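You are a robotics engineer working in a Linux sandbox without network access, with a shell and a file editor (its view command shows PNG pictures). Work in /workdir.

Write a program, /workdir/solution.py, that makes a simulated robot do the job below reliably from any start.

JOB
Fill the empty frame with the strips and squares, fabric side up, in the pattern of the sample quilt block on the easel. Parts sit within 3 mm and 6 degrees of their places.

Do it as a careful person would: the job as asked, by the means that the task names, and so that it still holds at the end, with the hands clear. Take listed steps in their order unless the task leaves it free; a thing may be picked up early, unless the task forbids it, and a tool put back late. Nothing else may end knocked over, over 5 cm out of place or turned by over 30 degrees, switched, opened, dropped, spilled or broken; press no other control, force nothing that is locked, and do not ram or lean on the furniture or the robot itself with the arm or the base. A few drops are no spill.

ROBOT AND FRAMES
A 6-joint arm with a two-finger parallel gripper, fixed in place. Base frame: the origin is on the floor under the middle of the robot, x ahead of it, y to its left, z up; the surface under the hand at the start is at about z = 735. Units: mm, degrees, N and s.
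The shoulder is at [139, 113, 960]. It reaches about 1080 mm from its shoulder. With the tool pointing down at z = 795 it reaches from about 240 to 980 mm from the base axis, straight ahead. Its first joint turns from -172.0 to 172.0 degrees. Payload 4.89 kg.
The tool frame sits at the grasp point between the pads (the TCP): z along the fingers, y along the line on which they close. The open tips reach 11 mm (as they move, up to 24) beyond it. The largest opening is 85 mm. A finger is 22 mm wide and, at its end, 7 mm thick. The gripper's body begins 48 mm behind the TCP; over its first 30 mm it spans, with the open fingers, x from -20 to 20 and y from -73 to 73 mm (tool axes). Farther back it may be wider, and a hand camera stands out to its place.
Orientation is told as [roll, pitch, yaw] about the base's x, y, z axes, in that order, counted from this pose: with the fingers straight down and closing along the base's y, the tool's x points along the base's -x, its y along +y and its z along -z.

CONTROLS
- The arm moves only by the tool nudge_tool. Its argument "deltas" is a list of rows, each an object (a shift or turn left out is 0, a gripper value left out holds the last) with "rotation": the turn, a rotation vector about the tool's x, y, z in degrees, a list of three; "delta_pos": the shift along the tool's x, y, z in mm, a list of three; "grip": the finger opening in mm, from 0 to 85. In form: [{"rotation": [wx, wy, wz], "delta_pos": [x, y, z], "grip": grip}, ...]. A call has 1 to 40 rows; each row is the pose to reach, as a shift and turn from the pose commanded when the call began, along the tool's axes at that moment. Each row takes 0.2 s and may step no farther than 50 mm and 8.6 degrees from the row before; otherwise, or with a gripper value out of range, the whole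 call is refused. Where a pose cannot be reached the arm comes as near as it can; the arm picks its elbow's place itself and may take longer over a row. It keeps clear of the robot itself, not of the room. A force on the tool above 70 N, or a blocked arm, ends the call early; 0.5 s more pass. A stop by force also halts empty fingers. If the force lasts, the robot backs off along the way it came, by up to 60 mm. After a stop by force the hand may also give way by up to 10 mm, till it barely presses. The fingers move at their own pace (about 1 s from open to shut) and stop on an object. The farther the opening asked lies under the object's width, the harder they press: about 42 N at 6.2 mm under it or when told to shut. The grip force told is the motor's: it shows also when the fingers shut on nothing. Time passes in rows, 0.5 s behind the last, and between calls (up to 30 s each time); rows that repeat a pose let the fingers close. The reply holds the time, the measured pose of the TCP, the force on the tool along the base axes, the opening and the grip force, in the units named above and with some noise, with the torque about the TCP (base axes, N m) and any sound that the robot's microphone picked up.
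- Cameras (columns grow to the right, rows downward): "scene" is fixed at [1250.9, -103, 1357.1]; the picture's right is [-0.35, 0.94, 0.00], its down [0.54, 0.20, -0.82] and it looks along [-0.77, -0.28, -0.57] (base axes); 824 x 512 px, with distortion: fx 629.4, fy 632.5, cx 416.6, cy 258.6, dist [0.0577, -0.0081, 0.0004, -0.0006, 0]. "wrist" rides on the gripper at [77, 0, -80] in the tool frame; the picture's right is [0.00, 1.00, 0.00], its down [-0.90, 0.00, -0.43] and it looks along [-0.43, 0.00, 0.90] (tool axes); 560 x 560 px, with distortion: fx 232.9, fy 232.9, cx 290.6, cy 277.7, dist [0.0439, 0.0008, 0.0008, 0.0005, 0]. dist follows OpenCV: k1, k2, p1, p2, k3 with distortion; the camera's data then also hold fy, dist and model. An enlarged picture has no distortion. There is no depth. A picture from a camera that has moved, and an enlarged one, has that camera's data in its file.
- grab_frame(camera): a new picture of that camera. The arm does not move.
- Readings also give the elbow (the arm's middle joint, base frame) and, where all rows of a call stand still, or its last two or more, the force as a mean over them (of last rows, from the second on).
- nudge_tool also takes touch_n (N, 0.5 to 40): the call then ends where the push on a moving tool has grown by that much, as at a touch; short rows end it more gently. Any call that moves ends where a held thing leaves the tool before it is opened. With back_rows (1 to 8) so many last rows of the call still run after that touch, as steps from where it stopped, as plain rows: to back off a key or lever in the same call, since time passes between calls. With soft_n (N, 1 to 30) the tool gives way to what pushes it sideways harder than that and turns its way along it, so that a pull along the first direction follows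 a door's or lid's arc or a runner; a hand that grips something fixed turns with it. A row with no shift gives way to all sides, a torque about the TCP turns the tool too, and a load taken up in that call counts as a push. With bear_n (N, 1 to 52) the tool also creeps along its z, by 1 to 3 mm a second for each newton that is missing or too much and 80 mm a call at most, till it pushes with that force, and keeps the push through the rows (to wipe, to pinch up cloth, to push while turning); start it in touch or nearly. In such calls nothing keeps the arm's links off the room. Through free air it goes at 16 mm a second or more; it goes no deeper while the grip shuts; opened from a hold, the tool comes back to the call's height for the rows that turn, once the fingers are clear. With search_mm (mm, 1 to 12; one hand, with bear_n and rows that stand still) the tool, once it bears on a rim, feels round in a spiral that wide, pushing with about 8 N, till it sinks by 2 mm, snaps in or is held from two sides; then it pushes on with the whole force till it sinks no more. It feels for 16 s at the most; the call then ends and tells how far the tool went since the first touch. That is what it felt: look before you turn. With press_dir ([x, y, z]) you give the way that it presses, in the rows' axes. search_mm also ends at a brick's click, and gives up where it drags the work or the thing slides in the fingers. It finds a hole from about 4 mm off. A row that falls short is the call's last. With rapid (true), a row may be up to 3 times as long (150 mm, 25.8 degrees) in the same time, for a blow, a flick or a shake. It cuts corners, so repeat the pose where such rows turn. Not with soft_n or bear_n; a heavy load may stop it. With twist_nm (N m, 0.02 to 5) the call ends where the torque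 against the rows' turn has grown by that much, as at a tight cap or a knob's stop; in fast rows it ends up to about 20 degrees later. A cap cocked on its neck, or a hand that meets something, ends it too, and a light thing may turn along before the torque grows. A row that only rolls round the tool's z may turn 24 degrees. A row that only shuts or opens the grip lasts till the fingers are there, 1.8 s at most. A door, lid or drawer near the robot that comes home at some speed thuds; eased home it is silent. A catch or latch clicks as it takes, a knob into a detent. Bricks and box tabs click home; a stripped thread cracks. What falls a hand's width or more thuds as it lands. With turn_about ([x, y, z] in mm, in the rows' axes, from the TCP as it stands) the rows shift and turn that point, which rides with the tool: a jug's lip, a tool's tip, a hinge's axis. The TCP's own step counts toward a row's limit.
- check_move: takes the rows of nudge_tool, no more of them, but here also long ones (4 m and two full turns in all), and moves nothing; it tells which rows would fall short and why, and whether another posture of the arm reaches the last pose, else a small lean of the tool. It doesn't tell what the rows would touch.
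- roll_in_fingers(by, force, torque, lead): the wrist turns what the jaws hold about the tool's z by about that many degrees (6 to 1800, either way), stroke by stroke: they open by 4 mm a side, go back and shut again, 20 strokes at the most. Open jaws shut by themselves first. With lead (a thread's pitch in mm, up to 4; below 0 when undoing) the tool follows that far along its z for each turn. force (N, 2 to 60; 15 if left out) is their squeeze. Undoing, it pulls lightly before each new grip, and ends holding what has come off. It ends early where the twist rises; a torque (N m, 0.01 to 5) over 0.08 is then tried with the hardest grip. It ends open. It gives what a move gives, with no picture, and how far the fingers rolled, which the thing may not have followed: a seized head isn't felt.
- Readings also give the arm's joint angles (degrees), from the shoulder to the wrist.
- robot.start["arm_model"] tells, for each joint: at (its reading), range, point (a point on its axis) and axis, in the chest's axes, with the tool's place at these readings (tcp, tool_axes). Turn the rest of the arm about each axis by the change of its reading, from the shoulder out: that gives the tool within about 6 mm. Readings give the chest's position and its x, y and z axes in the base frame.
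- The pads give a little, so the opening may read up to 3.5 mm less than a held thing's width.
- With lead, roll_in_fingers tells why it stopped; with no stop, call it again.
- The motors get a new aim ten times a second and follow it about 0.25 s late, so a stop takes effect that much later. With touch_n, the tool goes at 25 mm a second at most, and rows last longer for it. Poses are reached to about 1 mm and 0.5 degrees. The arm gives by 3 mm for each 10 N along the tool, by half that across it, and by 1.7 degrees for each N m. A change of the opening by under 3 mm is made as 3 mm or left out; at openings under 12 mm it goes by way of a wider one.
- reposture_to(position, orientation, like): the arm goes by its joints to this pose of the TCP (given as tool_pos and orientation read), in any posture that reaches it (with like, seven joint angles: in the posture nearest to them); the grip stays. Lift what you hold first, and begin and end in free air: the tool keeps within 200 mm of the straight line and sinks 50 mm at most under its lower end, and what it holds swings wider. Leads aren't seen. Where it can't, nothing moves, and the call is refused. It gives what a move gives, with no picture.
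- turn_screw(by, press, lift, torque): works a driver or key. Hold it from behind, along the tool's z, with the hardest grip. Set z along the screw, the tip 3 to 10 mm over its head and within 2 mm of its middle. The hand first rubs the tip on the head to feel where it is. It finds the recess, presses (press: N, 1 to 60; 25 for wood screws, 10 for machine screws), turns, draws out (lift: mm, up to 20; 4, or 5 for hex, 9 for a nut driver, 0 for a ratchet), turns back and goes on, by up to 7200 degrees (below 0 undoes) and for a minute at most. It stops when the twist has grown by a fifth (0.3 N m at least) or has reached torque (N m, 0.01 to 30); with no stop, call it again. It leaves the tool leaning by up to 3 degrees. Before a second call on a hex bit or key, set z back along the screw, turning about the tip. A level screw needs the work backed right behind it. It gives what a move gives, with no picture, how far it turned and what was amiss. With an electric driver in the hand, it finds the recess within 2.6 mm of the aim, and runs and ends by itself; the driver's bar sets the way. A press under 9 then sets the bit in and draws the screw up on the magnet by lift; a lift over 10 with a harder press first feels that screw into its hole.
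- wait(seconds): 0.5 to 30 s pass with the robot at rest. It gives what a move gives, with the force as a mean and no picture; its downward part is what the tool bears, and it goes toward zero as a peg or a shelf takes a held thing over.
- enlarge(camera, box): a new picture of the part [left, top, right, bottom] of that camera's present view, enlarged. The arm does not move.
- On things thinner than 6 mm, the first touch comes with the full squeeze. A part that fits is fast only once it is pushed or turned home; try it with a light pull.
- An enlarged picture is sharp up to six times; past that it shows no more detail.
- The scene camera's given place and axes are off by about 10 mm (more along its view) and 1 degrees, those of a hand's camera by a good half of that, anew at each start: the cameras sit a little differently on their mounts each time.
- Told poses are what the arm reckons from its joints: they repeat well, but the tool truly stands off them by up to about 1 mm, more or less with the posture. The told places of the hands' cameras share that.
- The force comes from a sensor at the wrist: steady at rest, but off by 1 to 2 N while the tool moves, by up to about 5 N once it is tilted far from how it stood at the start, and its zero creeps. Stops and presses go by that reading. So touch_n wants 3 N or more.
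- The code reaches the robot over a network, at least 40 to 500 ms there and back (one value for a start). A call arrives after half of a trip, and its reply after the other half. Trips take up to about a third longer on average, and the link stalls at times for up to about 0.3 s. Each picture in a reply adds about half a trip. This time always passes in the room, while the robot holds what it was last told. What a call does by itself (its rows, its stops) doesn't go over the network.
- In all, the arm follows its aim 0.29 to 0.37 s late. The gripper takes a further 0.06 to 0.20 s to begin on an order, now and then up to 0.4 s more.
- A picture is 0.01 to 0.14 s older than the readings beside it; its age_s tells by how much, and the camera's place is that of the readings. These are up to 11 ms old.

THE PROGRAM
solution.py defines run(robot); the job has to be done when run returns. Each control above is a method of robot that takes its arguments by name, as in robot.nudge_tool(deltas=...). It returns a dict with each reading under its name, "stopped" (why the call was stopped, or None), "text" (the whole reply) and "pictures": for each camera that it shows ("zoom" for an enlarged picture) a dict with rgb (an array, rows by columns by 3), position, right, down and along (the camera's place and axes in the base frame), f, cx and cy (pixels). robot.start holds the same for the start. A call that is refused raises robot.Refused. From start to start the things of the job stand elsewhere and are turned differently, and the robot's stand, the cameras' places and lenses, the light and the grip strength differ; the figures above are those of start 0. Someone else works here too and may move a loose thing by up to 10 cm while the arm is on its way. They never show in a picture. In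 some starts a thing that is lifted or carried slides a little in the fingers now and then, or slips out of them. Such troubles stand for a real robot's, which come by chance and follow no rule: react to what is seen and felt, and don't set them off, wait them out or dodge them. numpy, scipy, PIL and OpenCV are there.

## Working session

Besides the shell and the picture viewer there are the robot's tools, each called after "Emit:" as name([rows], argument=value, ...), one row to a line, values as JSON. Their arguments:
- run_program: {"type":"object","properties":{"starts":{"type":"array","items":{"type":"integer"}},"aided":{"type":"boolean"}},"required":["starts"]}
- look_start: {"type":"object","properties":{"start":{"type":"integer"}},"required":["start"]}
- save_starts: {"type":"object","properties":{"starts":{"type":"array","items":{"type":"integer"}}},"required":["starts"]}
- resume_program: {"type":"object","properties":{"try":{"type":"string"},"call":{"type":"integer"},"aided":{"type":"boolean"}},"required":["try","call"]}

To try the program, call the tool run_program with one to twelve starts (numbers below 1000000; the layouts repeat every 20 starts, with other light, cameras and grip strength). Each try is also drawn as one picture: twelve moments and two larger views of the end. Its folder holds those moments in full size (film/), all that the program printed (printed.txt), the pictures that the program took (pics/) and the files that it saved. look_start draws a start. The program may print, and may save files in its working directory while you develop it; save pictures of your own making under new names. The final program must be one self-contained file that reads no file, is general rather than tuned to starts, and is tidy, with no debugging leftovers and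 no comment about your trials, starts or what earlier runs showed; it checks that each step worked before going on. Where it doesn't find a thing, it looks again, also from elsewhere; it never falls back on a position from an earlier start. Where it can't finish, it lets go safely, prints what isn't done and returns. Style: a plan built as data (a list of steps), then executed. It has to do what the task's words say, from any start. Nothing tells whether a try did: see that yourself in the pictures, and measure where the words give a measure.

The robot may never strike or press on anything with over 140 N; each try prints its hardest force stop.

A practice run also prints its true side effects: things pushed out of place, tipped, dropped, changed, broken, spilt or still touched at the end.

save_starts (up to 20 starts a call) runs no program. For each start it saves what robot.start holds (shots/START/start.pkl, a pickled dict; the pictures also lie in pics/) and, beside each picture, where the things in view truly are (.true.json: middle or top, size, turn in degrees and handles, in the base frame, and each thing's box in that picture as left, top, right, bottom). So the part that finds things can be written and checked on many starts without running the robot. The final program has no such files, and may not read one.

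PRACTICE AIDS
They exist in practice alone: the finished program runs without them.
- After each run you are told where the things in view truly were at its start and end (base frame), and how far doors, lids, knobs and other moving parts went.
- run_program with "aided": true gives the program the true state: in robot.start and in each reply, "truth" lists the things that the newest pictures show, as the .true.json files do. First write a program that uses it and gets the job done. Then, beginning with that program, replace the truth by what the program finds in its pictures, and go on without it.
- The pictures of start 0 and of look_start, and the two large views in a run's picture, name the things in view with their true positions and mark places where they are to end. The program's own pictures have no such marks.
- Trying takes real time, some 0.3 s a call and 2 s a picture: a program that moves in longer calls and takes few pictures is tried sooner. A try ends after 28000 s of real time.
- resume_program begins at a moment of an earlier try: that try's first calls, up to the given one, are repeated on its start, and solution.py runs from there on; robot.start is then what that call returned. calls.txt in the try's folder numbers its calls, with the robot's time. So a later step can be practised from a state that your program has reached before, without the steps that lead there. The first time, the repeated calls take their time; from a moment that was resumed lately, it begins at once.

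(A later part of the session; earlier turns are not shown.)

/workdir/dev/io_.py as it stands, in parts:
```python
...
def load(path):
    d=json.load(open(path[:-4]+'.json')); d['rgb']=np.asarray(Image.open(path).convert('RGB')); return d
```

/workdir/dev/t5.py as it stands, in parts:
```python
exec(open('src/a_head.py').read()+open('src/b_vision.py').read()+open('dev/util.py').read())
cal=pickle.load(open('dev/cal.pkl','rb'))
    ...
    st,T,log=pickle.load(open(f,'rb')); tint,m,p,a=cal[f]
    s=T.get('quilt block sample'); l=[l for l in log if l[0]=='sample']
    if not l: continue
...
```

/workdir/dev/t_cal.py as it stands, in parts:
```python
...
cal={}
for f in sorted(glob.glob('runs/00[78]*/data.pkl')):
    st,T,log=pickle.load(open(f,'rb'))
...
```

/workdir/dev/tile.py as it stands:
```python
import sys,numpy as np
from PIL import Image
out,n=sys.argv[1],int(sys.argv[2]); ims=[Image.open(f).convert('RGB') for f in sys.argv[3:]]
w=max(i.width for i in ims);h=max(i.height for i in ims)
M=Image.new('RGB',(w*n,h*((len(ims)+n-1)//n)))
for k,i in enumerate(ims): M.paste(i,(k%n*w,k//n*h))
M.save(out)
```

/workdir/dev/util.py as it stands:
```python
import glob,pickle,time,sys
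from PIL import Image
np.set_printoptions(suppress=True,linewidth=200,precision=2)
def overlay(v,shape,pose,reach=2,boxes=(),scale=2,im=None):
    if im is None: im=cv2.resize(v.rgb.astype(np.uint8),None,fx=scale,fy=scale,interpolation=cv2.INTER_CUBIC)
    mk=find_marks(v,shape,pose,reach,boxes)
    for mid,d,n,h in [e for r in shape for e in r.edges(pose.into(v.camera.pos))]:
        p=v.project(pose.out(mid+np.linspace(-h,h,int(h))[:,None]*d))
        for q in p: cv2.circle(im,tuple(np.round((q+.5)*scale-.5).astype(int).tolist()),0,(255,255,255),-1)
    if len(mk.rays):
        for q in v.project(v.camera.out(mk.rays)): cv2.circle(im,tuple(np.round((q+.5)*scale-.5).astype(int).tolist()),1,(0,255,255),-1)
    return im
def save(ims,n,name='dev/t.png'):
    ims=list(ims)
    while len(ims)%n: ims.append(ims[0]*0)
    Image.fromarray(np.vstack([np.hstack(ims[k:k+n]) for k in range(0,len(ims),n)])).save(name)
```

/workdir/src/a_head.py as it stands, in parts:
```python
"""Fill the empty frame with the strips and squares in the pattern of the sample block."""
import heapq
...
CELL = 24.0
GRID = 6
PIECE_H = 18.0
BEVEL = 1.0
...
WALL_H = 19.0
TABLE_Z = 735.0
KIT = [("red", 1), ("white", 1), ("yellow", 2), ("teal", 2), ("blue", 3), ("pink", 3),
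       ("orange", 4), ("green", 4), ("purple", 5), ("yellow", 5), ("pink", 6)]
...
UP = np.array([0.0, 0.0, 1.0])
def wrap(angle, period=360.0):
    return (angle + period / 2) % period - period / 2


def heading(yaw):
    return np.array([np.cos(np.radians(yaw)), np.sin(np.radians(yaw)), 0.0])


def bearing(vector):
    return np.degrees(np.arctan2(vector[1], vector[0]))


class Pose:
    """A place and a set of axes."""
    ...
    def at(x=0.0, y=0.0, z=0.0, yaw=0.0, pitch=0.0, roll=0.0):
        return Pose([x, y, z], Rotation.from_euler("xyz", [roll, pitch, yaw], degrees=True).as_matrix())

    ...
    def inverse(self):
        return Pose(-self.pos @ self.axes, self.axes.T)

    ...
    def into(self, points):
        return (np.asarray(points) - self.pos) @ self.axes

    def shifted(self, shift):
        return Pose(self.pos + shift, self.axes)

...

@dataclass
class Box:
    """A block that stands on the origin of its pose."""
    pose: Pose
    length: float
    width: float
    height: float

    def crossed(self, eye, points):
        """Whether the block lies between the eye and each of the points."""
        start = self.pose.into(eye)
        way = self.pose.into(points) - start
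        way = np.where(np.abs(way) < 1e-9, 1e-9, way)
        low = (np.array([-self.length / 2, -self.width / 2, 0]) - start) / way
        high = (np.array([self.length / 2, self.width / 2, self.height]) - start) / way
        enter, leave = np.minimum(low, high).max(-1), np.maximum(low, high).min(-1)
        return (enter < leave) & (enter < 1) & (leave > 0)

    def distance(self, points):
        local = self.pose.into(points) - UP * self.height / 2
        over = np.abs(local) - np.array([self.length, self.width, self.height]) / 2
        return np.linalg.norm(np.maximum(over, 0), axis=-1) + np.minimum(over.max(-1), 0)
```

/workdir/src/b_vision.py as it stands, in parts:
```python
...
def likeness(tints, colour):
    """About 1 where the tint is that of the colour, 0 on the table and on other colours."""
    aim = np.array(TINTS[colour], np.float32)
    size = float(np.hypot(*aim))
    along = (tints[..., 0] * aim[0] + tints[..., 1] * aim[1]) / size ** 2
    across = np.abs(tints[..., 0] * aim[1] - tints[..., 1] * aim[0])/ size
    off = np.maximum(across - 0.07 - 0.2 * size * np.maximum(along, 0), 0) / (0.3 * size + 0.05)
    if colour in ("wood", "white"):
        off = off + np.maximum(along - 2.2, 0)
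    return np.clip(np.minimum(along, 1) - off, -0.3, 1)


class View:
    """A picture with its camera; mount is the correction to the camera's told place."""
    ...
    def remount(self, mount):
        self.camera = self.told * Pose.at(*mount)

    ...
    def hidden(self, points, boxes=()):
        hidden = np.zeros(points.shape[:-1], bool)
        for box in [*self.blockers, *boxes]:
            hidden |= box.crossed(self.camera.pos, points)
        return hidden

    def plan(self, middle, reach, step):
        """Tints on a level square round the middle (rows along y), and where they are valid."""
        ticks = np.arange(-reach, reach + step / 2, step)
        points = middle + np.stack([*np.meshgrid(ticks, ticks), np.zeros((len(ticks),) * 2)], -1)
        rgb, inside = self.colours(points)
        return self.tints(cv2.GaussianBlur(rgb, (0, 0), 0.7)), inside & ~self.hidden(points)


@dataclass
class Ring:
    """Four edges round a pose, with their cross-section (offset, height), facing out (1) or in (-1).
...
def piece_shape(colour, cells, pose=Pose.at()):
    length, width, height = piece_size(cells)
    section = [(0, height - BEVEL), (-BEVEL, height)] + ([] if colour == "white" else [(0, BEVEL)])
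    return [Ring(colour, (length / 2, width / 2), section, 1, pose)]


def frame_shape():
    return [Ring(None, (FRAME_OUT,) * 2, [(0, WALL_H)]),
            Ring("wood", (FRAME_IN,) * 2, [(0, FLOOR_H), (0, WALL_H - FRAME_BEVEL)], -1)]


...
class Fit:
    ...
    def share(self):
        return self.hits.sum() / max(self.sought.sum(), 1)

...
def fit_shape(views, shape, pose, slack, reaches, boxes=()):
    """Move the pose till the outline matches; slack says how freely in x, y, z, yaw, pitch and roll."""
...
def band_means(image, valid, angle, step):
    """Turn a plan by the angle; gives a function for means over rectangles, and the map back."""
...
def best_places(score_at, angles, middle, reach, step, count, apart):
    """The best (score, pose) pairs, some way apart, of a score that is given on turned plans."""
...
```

View /workdir/dev/t.png

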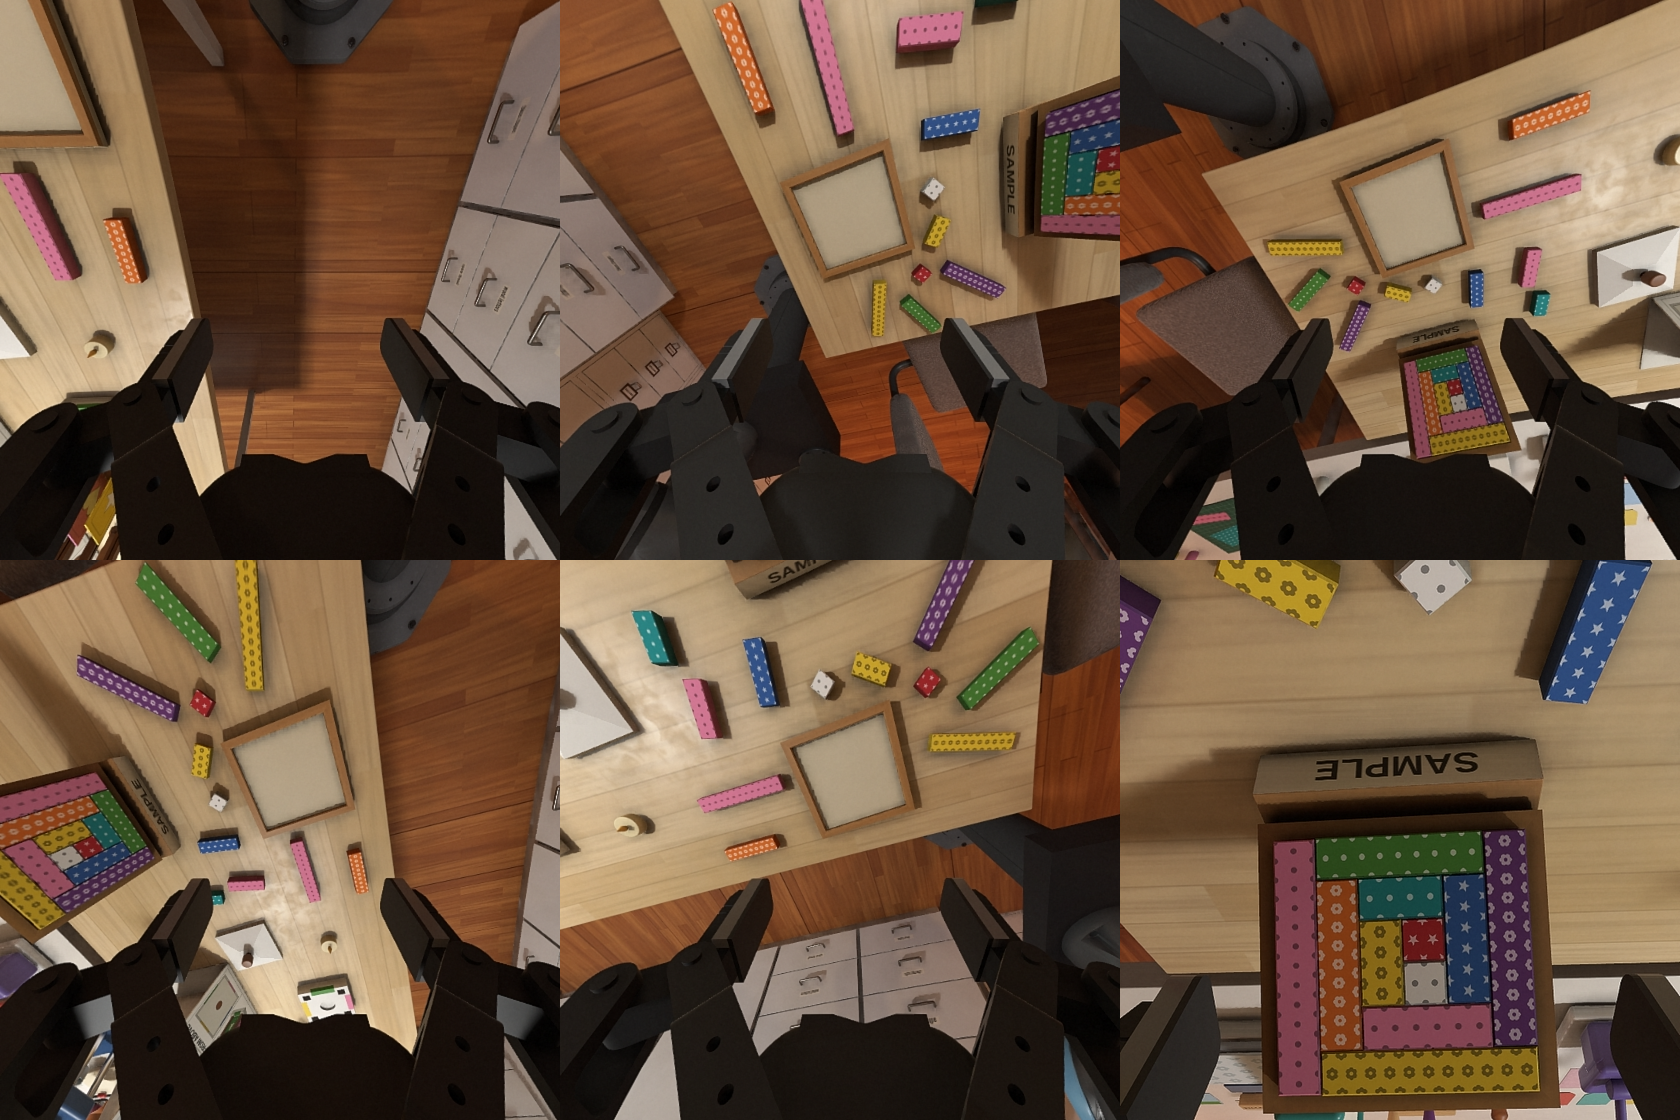

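```bash
cd /workdir && cat > dev/lay.py <<'E'
import json,glob,pickle,numpy as np
exec(open('src/a_head.py').read())
L={}
for s in range(20):
    T={}
    for f in glob.glob(f'shots/{s}/**/*.true.json',recursive=True):
        d=json.load(open(f)); d=d if isinstance(d,list) else d.get('things',d)
        for t in d: T[t['name']]=t
    L[s]=T
for f in glob.glob('runs/00[78]*/data.pkl'):
    s=int(f.split('start')[1].split('/')[0])%20
    for k,v in pickle.load(open(f,'rb'))[1].items(): L[s].setdefault(k,v)
pickle.dump(L,open('dev/layouts.pkl','wb'))
names={}
for s,T in L.items():
    P={k:t for k,t in T.items() if 'strip' in k or 'square' in k}
    fr=T.get('empty frame'); sm=T.get('quilt block sample')
    o=[]
    for k,t in T.items():
        if k in P or t is fr or t is sm: continue
        names.setdefault(k,t.get('size'))
        B=Box(Pose.at(*t['centre'][:2],735,t['yaw']),*t['size'])
        d=min(B.distance(np.linspace(np.r_[p['centre'][:2],740],np.r_[fr['centre'][:2],740],30)).min() for p in P.values())
        if d<170: o.append((k[-8:],round(d)))
    far=[(k[:9],round(np.hypot(t['centre'][0]-60,t['centre'][1])),round(wrap(t['yaw']-bearing(np.array(t['centre'])-[60,0,0]),180))) for k,t in P.items() if np.hypot(t['centre'][0]-60,t['centre'][1])>890]
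    print(s,len(P),fr['centre'][:2],round(np.hypot(fr['centre'][0]-60,fr['centre'][1])),round(wrap(fr['yaw']-sm['yaw'])) if sm else None,max(round(np.linalg.norm(np.subtract(p['centre'],fr['centre']))) for p in P.values()),o,far)
print(names)
E
python3 dev/lay.py; ls runs/008_start22/film
```

```text
0 11 [515.0, -435.0] 629 -1 316 [('ern roof', 70), ('ea light', 160)] [('white squ', 945, -67)]
1 11 [351.0, -484.0] 565 -180 323 [('ern roof', 41), ('ea light', 107)] []
2 11 [439.0, -411.0] 559 -89 298 [('ern roof', 102)] []
3 11 [472.0, -541.0] 680 None 317 [] [('white squ', 923, 18)]
4 11 [492.0, -406.0] 593 -24 288 [] []
5 11 [302.0, -445.0] 507 -2 343 [('ern roof', 62), ('ea light', 66)] []
6 11 [377.0, 469.0] 566 -7 338 [('ern roof', 65)] []
7 11 [485.0, -430.0] 605 8 315 [] []
8 11 [368.0, -465.0] 558 4 296 [('ea light', 97), ('ern roof', 104)] []
9 11 [363.0, -489.0] 575 -4 325 [] []
10 11 [385.0, -576.0] 661 -24 315 [('ern roof', 69), ('ea light', 106)] []
11 11 [470.0, -466.0] 621 167 303 [('ea light', 89), ('ern roof', 106)] [('pink shor', 921, 50)]
12 11 [622.0, -1.0] 562 16 327 [('ern roof', 47), ('ea light', 148)] []
13 11 [341.0, -443.0] 525 88 335 [('ern roof', 92), ('ea light', 85)] []
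14 11 [612.0, 4.0] 552 None 252 [] []
15 11 [409.0, -566.0] 665 75 322 [] [('white squ', 955, 40), ('yellow sh', 902, 53), ('pink shor', 910, 16)]
16 11 [404.0, -595.0] 687 -21 330 [('ern roof', 90), ('ea light', 79)] [('orange st', 998, 22)]
17 11 [397.0, -468.0] 577 -7 369 [('ea light', 140), ('ern roof', 95)] []
18 11 [435.0, -480.0] 609 -16 312 [] [('teal shor', 915, 2)]
19 11 [435.0, -480.0] 609 -6 305 [] []
{'lantern roof': [119.0, 119.0, 52.0], 'battery tea light': [38.0, 38.0, 36.0], 'lantern base': [128.0, 128.0, 24.0], 'lantern leaflet': [420.0, 193.0, 265.0]}
00_0s.png
01_8s.png
02_8s.png
03_15s.png
04_20s.png
05_27s.png
06_27s.png
07_35s.png
08_41s.png
09_48s.png
10_48s.png
11_50s.png
```

```bash
cd /workdir && python3 - <<'E'
import pickle
L=pickle.load(open('dev/layouts.pkl','rb'))
print([(T['empty frame']['yaw'],T.get('quilt block sample',{}).get('yaw')) for T in L.values()])
from PIL import Image
print(Image.open('runs/008_start22/film/05_27s.png').size)
E
python3 dev/tile.py dev/t.png 2 runs/008_start22/film/0[3457]*
```

```text
[(173.0, 174.0), (2.0, -178.0), (93.0, -178.0), (175.0, None), (174.0, -162.0), (178.0, 180.0), (-5.0, 2.0), (180.0, 172.0), (-178.0, 178.0), (180.0, -176.0), (171.0, -165.0), (6.0, -161.0), (-135.0, -151.0), (-91.0, -179.0), (-135.0, None), (-95.0, -170.0), (-178.0, -157.0), (169.0, 176.0), (180.0, -164.0), (180.0, -174.0)]
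(640, 400)
```

View /workdir/dev/t.png

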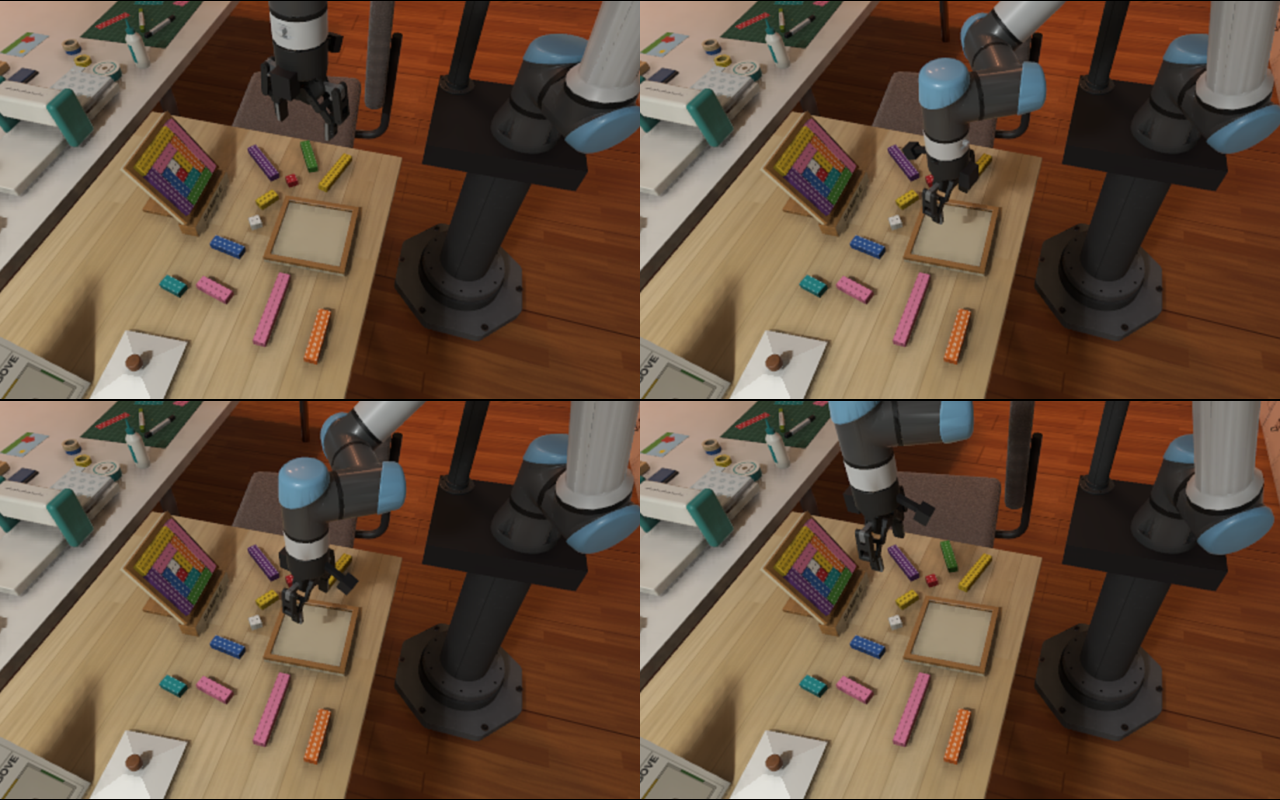

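```bash
cd /workdir && python3 - <<'E'
import re
s=open('src/a_head.py').read()
s=s.replace('''TABLE_Z = 735.0
''','''SAMPLE_H = 122.0
SAMPLE_SLOPE = 60.0
TABLE_Z = 735.0
''')
s+='''

@dataclass
class Easel:
    """The easel, by the point on the table under the middle of the sample, with x to the viewer's right."""
    pose: Pose
    HALF_WIDTH = 85.0
    PROFILE = np.array([(-49, 0), (-49, 46), (-37, 60), (36, 185), (51, 191), (68, 182), (104, 0)], float)

    @property
    def face(self):
        return self.pose * Pose.at(z=SAMPLE_H, roll=SAMPLE_SLOPE)

    def planes(self):
        edges = np.diff(self.PROFILE, axis=0)
        normals = np.c_[np.zeros(len(edges)), -edges[:, 1], edges[:, 0]] / np.hypot(*edges.T)[:, None]
        return normals, np.sum(normals[:, 1:] * self.PROFILE[:-1], 1)

    def distance(self, points):
        local = self.pose.into(points)
        normals, limits = self.planes()
        over = np.stack([np.abs(local[..., 0]) - self.HALF_WIDTH, (local @ normals.T - limits).max(-1)], -1)
        return np.linalg.norm(np.maximum(over, 0), axis=-1) + np.minimum(over.max(-1), 0)

    def boxes(self):
        """The board and the foot, as far as they block a view."""
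        return [Box(self.face * Pose.at(z=-30), 176, 176, 32), Box(self.pose * Pose.at(y=-20), 176, 64, 48)]
'''
open('src/a_head.py','w').write(s)
E
cat > src/c_search.py <<'E'
def likeness_plans(views, middle, reach, step, heights, colours, boxes=()):
    """For each colour, how well it fills all the heights over a level square; and where that was seen."""
    totals, count = dict.fromkeys(colours, 0.0), 0
    for view in views:
        tints, valid = zip(*(view.plan(middle + UP * height, reach, step, boxes) for height in heights))
        valid = np.all(valid, axis=0)
        count = count + valid
        for colour in colours:
            totals[colour] += valid * np.clip(np.min([likeness(t, colour) for t in tints], axis=0), 0, 1)
    return {colour: (total / np.maximum(count, 1)).astype(np.float32) for colour, total in totals.items()}, count > 0


def footprints(plan, valid, middle, reach, step, length, width, count):
    """The likeliest (score, pose) pairs of a rectangle of this size on a plan."""
    def score_at(angle):
        mean = band_means(plan, valid, angle, step)
        ends = [mean(x * (length / 2 + 8), 0, 6, width - 6, 0.2) for x in (-1, 1)]
        sides = [mean(0, y * (width / 2 + 8), length - 6, 6, 0.2) for y in (-1, 1)]
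        parts = [mean(x * (length - CELL) / 2, 0, CELL - 4, width - 4, 0.3) for x in (-1, 1)]
        inside = (mean(0, 0, length - 3, width - 3, 0.3) + np.minimum(*parts)) / 2
        return inside - 0.4 * (np.maximum(*ends) + np.maximum(*sides))

    turns = np.arange(0, 90 if length == width else 180, np.clip(500 / length, 4, 10))
    return best_places(score_at, turns, middle, reach, step, count, CELL)


def search_pieces(views, kinds, middle, reach, boxes=()):
    """For each (colour, cells) the best match on the level of the middle, or None."""
    step, found = 2.5, []
    colours = {colour for colour, _ in kinds}
    plans, valid = likeness_plans(views, middle, reach, step, (4, PIECE_H - 1), colours, boxes)
    for colour, cells in kinds:
        fits = []
        for score, pose in footprints(plans[colour], valid, middle, reach, step, cells * CELL, CELL, 3):
            if score > 0.25:
                fit = fit_shape(views, piece_shape(colour, cells), pose, (5, 5, 0, 8, 0, 0), (6, 4, 3), boxes)
                if fit.share > 0.4 and fit.seen.sum() >= 3:
                    fits.append((score + fit.share, fit))
        found.append(max(fits, key=lambda pair: pair[0])[1] if fits else None)
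    return found


def cell_middles():
    ticks = (np.arange(GRID) - (GRID - 1) / 2) * CELL
    return np.stack([*np.meshgrid(ticks, ticks), np.zeros((GRID, GRID))], -1)


def search_easel(views, middle, reach, step, yaws):
    """The easel whose cells best show the colours of the kit in their amounts, with that share."""
    colours = sorted({colour for colour, _ in KIT})
    amounts = np.array([sum(cells for name, cells in KIT if name == colour) for colour in colours])
    cells = Easel(Pose.at()).face.out(cell_middles())
    margin = int(GRID * CELL / step)
    rows = []
    for row in cells:
        plans = likeness_plans(views, middle, reach, step, [row[0, 2]], colours)[0]
        stack = cv2.GaussianBlur(np.dstack([plans[colour] for colour in colours]), (0, 0), 4 / step)
        best = (stack == stack.max(-1, keepdims=True)) & (stack > 0.35)
        rows.append(np.pad(cv2.GaussianBlur(best.astype(np.float32), (0, 0), 5 / step),
                           ((margin, margin), (margin, margin), (0, 0))))
    size, peaks = len(rows[0]) - 2 * margin, []
    for yaw in yaws:
        shifts = np.round(Pose.at(yaw=yaw).out(cells) / step).astype(int) + margin
        counts = sum(row[y:y + size, x:x + size] for row, line in zip(rows, shifts) for x, y, _ in line)
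        score = np.minimum(counts, amounts).sum(-1) / amounts.sum()
        y, x = np.unravel_index(score.argmax(), score.shape)
        peaks.append((score[y, x], Easel(Pose.at(*middle, yaw).shifted([x * step - reach, y * step - reach, 0]))))
    return max(peaks, key=lambda peak: peak[0])


def cell_likeness(view, face):
    """For each colour, how well each cell of a block with this top face shows it; and which were seen."""
    ticks = np.linspace(-7, 7, 7)
    patch = np.stack([*np.meshgrid(ticks, ticks), np.zeros((7, 7))], -1).reshape(-1, 3)
    points = face.out(cell_middles().reshape(-1, 1, 3) + patch)
    rgb, inside = view.colours(points)
    tints = np.median(view.tints(rgb), axis=1).reshape(GRID, GRID, 3)
    seen = (inside & ~view.hidden(points)).all(1).reshape(GRID, GRID)
    return {colour: likeness(tints, colour) for colour, _ in KIT}, seen


def tile(likenesses, taken=frozenset(), left=tuple(KIT)):
    """The best way to cover the free cells with the pieces left: (score, [(colour, cells)]) or None."""
    if not left:
        return 0.0, []
    row, col = min({(r, c) for r in range(GRID) for c in range(GRID)} - taken)
    options = []
    for index, (colour, count) in enumerate(left):
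        for cells in {tuple((row + k * down, col + k * (1 - down)) for k in range(count)) for down in (0, 1)}:
            if max(cells[-1]) < GRID and taken.isdisjoint(cells):
                values = [likenesses[colour][cell] for cell in cells]
                rest = min(values) > 0.2 and tile(likenesses, taken | set(cells), left[:index] + left[index + 1:])
                if rest:
                    options.append((sum(values) + rest[0], [(colour, cells)] + rest[1]))
    return max(options, key=lambda option: option[0]) if options else None


def block_pose(cells, z):
    """The pose of a piece that covers these cells, counted from the middle of the block."""
    x, y, _ = np.mean([cell_middles()[cell] for cell in cells], axis=0)
    return Pose.at(x, y, z, 90.0 if cells[0][0] != cells[-1][0] else 0.0)


def read_sample(view, easel):
    """The easel's place and the sample's pieces as (colour, cells), or None if they are not clear."""
    easel = search_easel([view], easel.pose.pos, 135, 3.0, easel.pose.yaw + np.arange(-15, 16, 2.5))[1]
    for _ in range(2):
        likenesses, seen = cell_likeness(view, easel.face)
        tiling = seen.all() and tile(likenesses)
        if not tiling:
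            return None
        shape = [ring for colour, cells in tiling[1] if colour != "white" for ring in
                 top_shape(colour, len(cells), Easel(Pose.at()).face * block_pose(cells, -PIECE_H))]
        easel = Easel(fit_shape([view], shape, easel.pose, (8, 8, 0, 5, 0, 0), (6, 4, 2)).pose)
    return easel, tiling[1]
E
python3 - <<'E'
s=open('/workdir/src/b_vision.py').read()
s=s.replace('''    def plan(self, middle, reach, step):''','''    def plan(self, middle, reach, step, boxes=()):''')
s=s.replace("inside & ~self.hidden(points)\n\n\n@dataclass\nclass Ring","inside & ~self.hidden(points, boxes)\n\n\n@dataclass\nclass Ring")
s=s.replace('''def frame_shape():''','''def top_shape(colour, cells, pose=Pose.at()):
    return [Ring(colour, (cells * CELL / 2, CELL / 2), [(-BEVEL / 2, PIECE_H - BEVEL / 2)], 1, pose)]


def frame_shape():''')
s=s.replace("aim[0])/ size","aim[0]) / size")
open('/workdir/src/b_vision.py','w').write(s)
E
cat > src/d_arm.py <<'E'
class Trouble(Exception):
    """A step did not work."""


def tip_depth(opening):
    """How far the fingertips reach beyond the grasp point."""
    return float(np.interp(opening, (0, 24, 45, 65, 85), (24.3, 24.1, 21.8, 17.5, 11.0)))


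def hand_boxes(hand, opening):
    """The parts of the gripper that block the hand camera's view."""
    tip, half = tip_depth(opening), opening / 2
    boxes = [Box(hand * Pose.at(z=44), 70, 150, 60)]
    for side in (-1, 1):
        boxes += [Box(hand * Pose.at(0, side * (half + 4.5), -tip - 1), 24, 10, 40),
                  Box(hand * Pose.at(0, side * (half + 21), 30 - tip), 40, 42, 70)]
    return boxes


def hand_balls(opening):
    """Balls (x, y, z, radius) that cover the hand, with x away from its camera and z up from the grasp point."""
    tip, half = tip_depth(opening), opening / 2
    finger = [(half + 3.5, z - tip, 4) for z in (3.5, 12, 22)]
    finger += [(half + 9, 37 - tip, 7), (half + 26, 51 - tip, 8), (half / 2 + 43, 61 - tip / 2, 8), (60, 72, 9)]
    balls = [(x, side * y, z, radius) for y, z, radius in finger for side in (-1, 1) for x in (-7.5, 0, 7.5)]
    balls += [(0, y, 72, 28) for y in (-20, 20)] + [(0, 0, z, 42) for z in range(100, 221, 20)]
    return np.array(balls + [(-50, 0, 95, 22), (-84, 0, 90, 30)], float)


def box_balls(box):
    """Balls that cover a strip."""
    count = int(box.length / 12) + 1
    line = np.linspace(12 - box.length / 2, box.length / 2 - 12, count)[:, None] * heading(0) + UP * box.height / 2
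    return np.c_[box.pose.out(line), np.full(count, 14.0)]


def stance_of(pose, yaw):
    """A pose as (x, y, z, yaw, pitch, roll), wound to lie near the given yaw."""
    angles = Rotation.from_matrix(pose.axes).as_euler("xyz", degrees=True)[::-1]
    return np.r_[pose.pos, yaw + wrap(angles[0] - yaw), angles[1:]]


def raised(stance, height):
    return stance + np.r_[UP * height, 0, 0, 0]


def spaced(stances, step, turn=8.0):
    """Stances along the way, after the first, no farther apart than step (mm) and turn (degrees)."""
    rows = []
    for start, end in zip(stances, stances[1:]):
        change = end - start
        count = max(np.linalg.norm(change[:3]) / step, np.abs(change[3:]).sum() / turn, 1)
        rows += list(np.linspace(start, end, int(np.ceil(count)) + 1)[1:])
    return np.array(rows)


class Arm:
    """Moves the hand through stances; their yaw is not wrapped, so that the wrist is never wound too far."""
    TOOL_AXES = np.diag([-1.0, 1.0, -1.0])
    STRETCH, SIDE_STEP, WRIST_LINK, HAND_LINK, WINDING = 808.0, 134.3, 100.0, 242.0, 162.0

    def __init__(self, robot):
        self.robot, self.reading = robot, robot.start
        self.base = np.array(robot.start["chest position"]) + robot.start["arm_model"]["point"][0]
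        self.aim = self.stance

    @property
    def pose(self):
        return Pose.at(*self.reading["tool_pos"], *self.reading["orientation"][::-1])

    @property
    def stance(self):
        joints = self.reading["joint angles"]
        return stance_of(self.pose, joints[0] - joints[-1])

    @property
    def opening(self):
        return self.reading["opening"]

    def swing(self, points):
        """The angle of the first joint with the wrist at these points."""
        x, y = np.moveaxis(np.asarray(points)[..., :2] - self.base[:2], -1, 0)
        return np.degrees(np.arctan2(y, x) - np.arcsin(np.minimum(self.SIDE_STEP / np.hypot(x, y), 1)))

    def windings(self, pose):
        """The stances that give this pose."""
        stance = stance_of(pose, self.swing(pose.pos))
        return stance + np.outer((0, -360, 360), np.eye(6)[3])

    def survey(self, stances, balls, obstacles):
        """For each stance, whether it is in reach, and the gap between the robot and the obstacles."""
        axes = Rotation.from_euler("xyz", stances[:, :2:-1], degrees=True).as_matrix()
        wrist = stances[:, :3] + self.HAND_LINK * axes[:, :, 2]
        swing = self.swing(wrist)
        side = np.c_[-np.sin(np.radians(swing)), np.cos(np.radians(swing)), np.zeros(len(swing))]
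        link = np.cross(side, axes[:, :, 2])
        bend = wrist - self.WRIST_LINK * link / np.linalg.norm(link, axis=1, keepdims=True)
        forearm = bend - self.SIDE_STEP * side
        reached = ((np.linalg.norm(forearm - self.base, axis=1) < self.STRETCH)
                   & (np.linalg.norm((wrist - self.base)[:, :2], axis=1) > 250)
                   & (np.abs(swing - stances[:, 3]) < self.WINDING))
        joints = np.stack([wrist, bend, (bend + forearm) / 2, forearm], 1)
        points = np.concatenate([stances[:, None, :3] + balls[:, :3] @ axes.transpose(0, 2, 1), joints], 1)
        radii = np.r_[balls[:, 3], np.full(4, 55.0)]
        gaps = [(obstacle.distance(points) - radii).min(1) for obstacle in obstacles]
        return reached, np.min([np.full(len(stances), np.inf), *gaps], axis=0)

    def route(self, goal, balls, obstacles, vias, climb):
        """The shortest clear way to the goal, by the given points; climb is the extra cost of each mm of height."""
        ends = np.array([self.aim, goal])
        margin = min(20.0, self.survey(ends, balls, obstacles)[1].min() - 1.5)
        angles = {(yaw, *lean) for yaw, *leans in ends[:, 3:] for lean in (leans, (0, 0))}
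        nodes = np.array([(*via, *angle) for via in vias for angle in angles])
        reached, gaps = self.survey(nodes, balls, obstacles)
        nodes = np.r_[ends, nodes[reached & (gaps > margin)]]
        apart = np.linalg.norm((nodes[:, None] - nodes) * (1, 1, 1, 0.7, 2, 2), axis=-1)
        costs = 10 + apart * (1 + climb * np.maximum((nodes[:, None, 2] + nodes[:, 2]) / 2 - ends[:, 2].min(), 0))
        queue, done = [(0.0, 0.0, [0])], set()
        while queue:
            _, cost, way = heapq.heappop(queue)
            if way[-1] in done:
                continue
            if len(way) > 1:
                reached, gaps = self.survey(spaced(nodes[way[-2:]], 10, 5), balls, obstacles)
                if not reached[2:].all() or gaps.min() < margin:
                    continue
            if way[-1] == 1:
                return list(nodes[way[1:]])
            done.add(way[-1])
            for node in set(range(len(nodes))) - done:
                further = cost + costs[way[-1], node]
                heapq.heappush(queue, (further + apart[node, 1], further, way + [node]))
        raise Trouble("there is no clear way for the arm")

    def move(self, *stances, step=40.0, grip=None, touch=None):
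        """Go through the stances; False if the arm was stopped on the way."""
        rows = spaced([self.aim, *stances, stances[-1]], step)
        options = {} if touch is None else {"touch_n": touch}
        for first in range(0, len(rows), 40):
            part, origin = rows[first:first + 40], Pose.at(*self.aim)
            deltas = []
            for row in part:
                change = origin.inverse() * Pose.at(*row)
                turn = Rotation.from_matrix(change.axes).as_rotvec(degrees=True)
                deltas.append({"delta_pos": (self.TOOL_AXES @ change.pos).tolist(),
                               "rotation": (self.TOOL_AXES @ turn).tolist(),
                               **({} if grip is None else {"grip": float(grip)})})
            self.reading = self.robot.nudge_tool(deltas=deltas, **options)
            if self.reading["stopped"]:
                self.resume(spaced([self.aim, *part], 0.2, 0.2))
                return False
            self.aim = part[-1]
        if np.abs(self.stance - self.aim).max() > 3.5:
            self.aim = self.stance
            raise Trouble("the arm fell short of its aim")
        return True

    def resume(self, way):
        """Take up the aim where the hand was stopped on its way."""
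        misses = np.linalg.norm(way - self.stance, axis=1)
        self.aim = way[misses.argmin()] if misses.min() < 1.5 else self.stance

    def go(self, *stances, **options):
        if not self.move(*stances, **options):
            raise Trouble(f"the arm was stopped: {self.reading['stopped']}")

    def settle(self, stance):
        """Go to the stance, and take out what the readings show to be left over."""
        self.go(stance, step=8)
        for _ in range(3):
            miss = (stance - self.stance) * (1, 1, 0, 1, 0, 0)
            if np.abs(miss).max() < 0.35:
                break
            self.go(self.aim + miss)

    def grip(self, opening):
        still = {"delta_pos": [0.0, 0.0, 0.0], "rotation": [0.0, 0.0, 0.0], "grip": float(opening)}
        self.reading = self.robot.nudge_tool(deltas=[still] * 3)
E
cat > dev/t6.py <<'E'
exec(''.join(open(f'src/{n}.py').read()+'\n\n' for n in('a_head','b_vision','c_search','d_arm'))+open('dev/util.py').read())
cal=pickle.load(open('dev/cal.pkl','rb'))
NAMES={('red',1):'red square',('white',1):'white square',('yellow',2):'yellow short strip',('teal',2):'teal short strip',('blue',3):'blue short strip',('pink',3):'pink short strip',('orange',4):'orange strip',('green',4):'green strip',('purple',5):'purple long strip',('yellow',5):'yellow long strip',('pink',6):'pink long strip'}
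def mk(l,tint,m):
    v=View(l[1],tint,m); r=v.told.axes[:,0]; yaw=bearing(r)-90; pitch=np.degrees(np.arcsin(v.told.axes[2,2]*-1))-64.6
    v.blockers=hand_boxes(Pose.at(*l[2],yaw,pitch),l[3]); return v
ims=[]
for f in list(cal)[int(sys.argv[1])::2]:
    st,T,log=pickle.load(open(f,'rb')); tint,m,p,a=cal[f]
    views=[mk(l,tint,None) for l in log if l[0]=='survey']
    t0=time.time()
    sc,E=search_easel(views,p,450,7.5,np.arange(0,360,7.5))
    s=T['quilt block sample']; ET=Pose.at(*s['centre'][:2],735,s['yaw'])*Pose.at(0,-27.5)
    out=[f[14:16],'easel',round(float(sc),2),ET.into(E.pose.pos)[:2].round(),round(wrap(E.pose.yaw-ET.yaw)),round(time.time()-t0,1)]
    l=[l for l in log if l[0]=='sample']
    if l:
        r=read_sample(mk(l[0],tint,m),E)
        if r:
            E=r[0]; g=np.full((6,6),' ')
            for c,cells in r[1]:
                for k in cells: g[k]=c[0]
            out+=[ET.into(E.pose.pos)[:2].round(1),round(wrap(E.pose.yaw-ET.yaw),1),'/'.join(''.join(x) for x in g[::-1])]
        else: out+=['UNREAD']
    for v in views: v.remount(m)
    t0=time.time()
    fits=search_pieces(views,KIT,p,480,E.boxes())
    print(*out,round(time.time()-t0,1))
    print('   ',*[f'{k[0][:2]}{k[1]}:'+('NONE' if x is None else f"{np.linalg.norm(x.pose.pos[:2]-T[NAMES[k]]['centre'][:2]):.0f},{x.share:.2f}") for k,x in zip(KIT,fits)])
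E
(python3 dev/t6.py 0 > /tmp/o0 2>&1 & python3 dev/t6.py 1 > /tmp/o1 2>&1; wait); cat /tmp/o0 /tmp/o1
```

```text
20 easel 0.77 [-1. 12.] -32 0.4 UNREAD 4.3
    re1:2,0.65 wh1:3,0.74 ye2:2,0.70 te2:2,0.66 bl3:2,0.74 pi3:3,0.58 or4:2,0.77 gr4:2,0.46 pu5:2,0.71 ye5:1,0.89 pi6:NONE
22 easel 0.85 [-25.  -3.] -47 0.3 UNREAD 4.0
    re1:2,0.81 wh1:1,0.97 ye2:1,0.72 te2:1,0.92 bl3:1,0.59 pi3:1,0.64 or4:NONE gr4:1,0.89 pu5:2,0.68 ye5:0,0.59 pi6:0,0.46
26 easel 0.88 [-5.  9.] 6 0.3 [-0.5  0.4] 0.6 yyyyyp/ppppop/pbwyop/pbryop/pbttop/pggggp 3.8
    re1:2,0.88 wh1:2,0.77 ye2:1,0.65 te2:2,0.77 bl3:2,0.83 pi3:NONE or4:NONE gr4:2,0.60 pu5:NONE ye5:2,0.76 pi6:2,0.63
30 easel 0.74 [-10.  -1.] -150 0.3 UNREAD 3.9
    re1:1,0.78 wh1:1,0.93 ye2:2,0.76 te2:2,0.69 bl3:1,0.81 pi3:NONE or4:NONE gr4:2,0.86 pu5:2,0.49 ye5:3,0.79 pi6:3,0.75
32 easel 0.86 [ 1. -5.] -22 0.3 [-0.2  1.3] -0.5 yyyyyp/ppppop/pbwyop/pbryop/pbttop/pggggp 3.6
    re1:2,0.79 wh1:5,0.90 ye2:3,0.72 te2:1,0.98 bl3:4,0.68 pi3:1,0.76 or4:NONE gr4:3,0.84 pu5:3,0.68 ye5:3,0.82 pi6:517,0.73
36 easel 0.74 [-11.   3.] 7 0.3 UNREAD 4.0
    re1:1,0.67 wh1:1,0.98 ye2:0,0.57 te2:2,0.86 bl3:1,0.72 pi3:377,0.78 or4:NONE gr4:1,0.49 pu5:1,0.85 ye5:0,0.88 pi6:2,0.56
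21 easel 0.77 [ 6. -9.] -174 0.4 UNREAD 3.9
    re1:1,0.86 wh1:1,0.86 ye2:1,0.78 te2:2,0.96 bl3:NONE pi3:1,0.60 or4:1,0.74 gr4:1,0.87 pu5:1,0.48 ye5:1,0.81 pi6:0,0.47
25 easel 0.75 [-2. -6.] -158 0.3 UNREAD 3.9
    re1:1,0.87 wh1:1,0.91 ye2:2,0.67 te2:2,0.67 bl3:1,0.70 pi3:2,0.75 or4:3,0.60 gr4:1,0.85 pu5:0,0.73 ye5:1,0.87 pi6:1,0.48
28 easel 0.79 [ 6. -8.] -50 0.3 UNREAD 3.9
    re1:2,0.84 wh1:1,0.86 ye2:1,0.87 te2:1,0.60 bl3:1,0.58 pi3:367,0.52 or4:0,0.45 gr4:2,0.79 pu5:3,0.70 ye5:2,0.83 pi6:3,0.55
31 easel 0.71 [-30. -16.] 86 0.3 UNREAD 4.3
    re1:0,0.67 wh1:1,0.92 ye2:1,0.68 te2:1,0.81 bl3:1,0.79 pi3:1,0.64 or4:2,0.61 gr4:0,0.83 pu5:1,0.41 ye5:1,0.69 pi6:1,0.65
33 easel 0.59 [ 27. -48.] -166 0.3 UNREAD 3.8
    re1:2,0.62 wh1:2,0.97 ye2:2,0.71 te2:3,0.66 bl3:1,0.54 pi3:3,0.71 or4:3,0.72 gr4:2,0.68 pu5:1,0.44 ye5:1,0.70 pi6:2,0.52
37 easel 0.77 [-34.  -8.] -41 0.3 UNREAD 3.7
    re1:2,0.79 wh1:1,0.84 ye2:3,0.49 te2:1,0.63 bl3:1,0.65 pi3:2,0.63 or4:NONE gr4:1,0.83 pu5:NONE ye5:0,0.67 pi6:NONE
```

```bash
cd /workdir && cat > dev/env.py <<'E'
exec(''.join(open(f'/workdir/src/{n}.py').read()+'\n\n' for n in('a_head','b_vision','c_search','d_arm'))+open('/workdir/dev/util.py').read())
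cal=pickle.load(open('/workdir/dev/cal.pkl','rb'))
NAMES={('red',1):'red square',('white',1):'white square',('yellow',2):'yellow short strip',('teal',2):'teal short strip',('blue',3):'blue short strip',('pink',3):'pink short strip',('orange',4):'orange strip',('green',4):'green strip',('purple',5):'purple long strip',('yellow',5):'yellow long strip',('pink',6):'pink long strip'}
def mk(l,tint,m):
    v=View(l[1],tint,m); r=v.told.axes[:,0]; yaw=bearing(r)-90; pitch=np.degrees(np.arcsin(v.told.axes[2,2]*-1))-64.6
    v.blockers=hand_boxes(Pose.at(*l[2],yaw,pitch),l[3]); return v
E
cat > dev/t7.py <<'E'
exec(open('dev/env.py').read())
ims=[]
for n in (37,26):
    f=[f for f in cal if f'start{n}' in f][0]
    st,T,log=pickle.load(open(f,'rb')); tint,m,p,a=cal[f]
    views=[mk(l,tint,m) for l in log if l[0]=='survey']
    P,valid=likeness_plans(views,p,450,2.5,(4,17),['orange','pink','purple'])
    ticks=np.arange(-450,451,2.5); pts=p+np.stack([*np.meshgrid(ticks,ticks),np.zeros((len(ticks),)*2)+17],-1)
    rgb,ins=views[0].colours(pts); ims.append((rgb*(ins&~views[0].hidden(pts))[...,None]).astype(np.uint8))
    for c in P: ims.append(np.dstack([P[c]*255]*3).astype(np.uint8))
    for k in [('orange',4),('purple',5),('pink',6),('pink',3)]:
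        for sc,pose in footprints(P[k[0]],valid,p,450,2.5,k[1]*24,24,3):
            d=np.linalg.norm(pose.pos[:2]-T[NAMES[k]]['centre'][:2])
            if d<20:
                fit=fit_shape(views,piece_shape(*k),pose,(5,5,0,8,0,0),(6,4,3))
                print(n,k,round(sc,2),d.round(),fit.hits,fit.sought)
save(ims,4)
E
python3 dev/t7.py
```

```text
37 ('purple', 5) 0.71 2.0 [30 29 17 57] [ 32 160  28 156]
37 ('pink', 6) 0.74 5.0 [  7   2  24 118] [ 32 144  24 132]
37 ('pink', 3) 0.72 2.0 [ 31  27  14 124] [ 32 124  32 124]
26 ('purple', 5) 0.69 1.0 [12 13 28 42] [ 16 117  32 130]
26 ('pink', 6) 0.9 3.0 [  0 128  23  64] [ 32 142  24 145]
```

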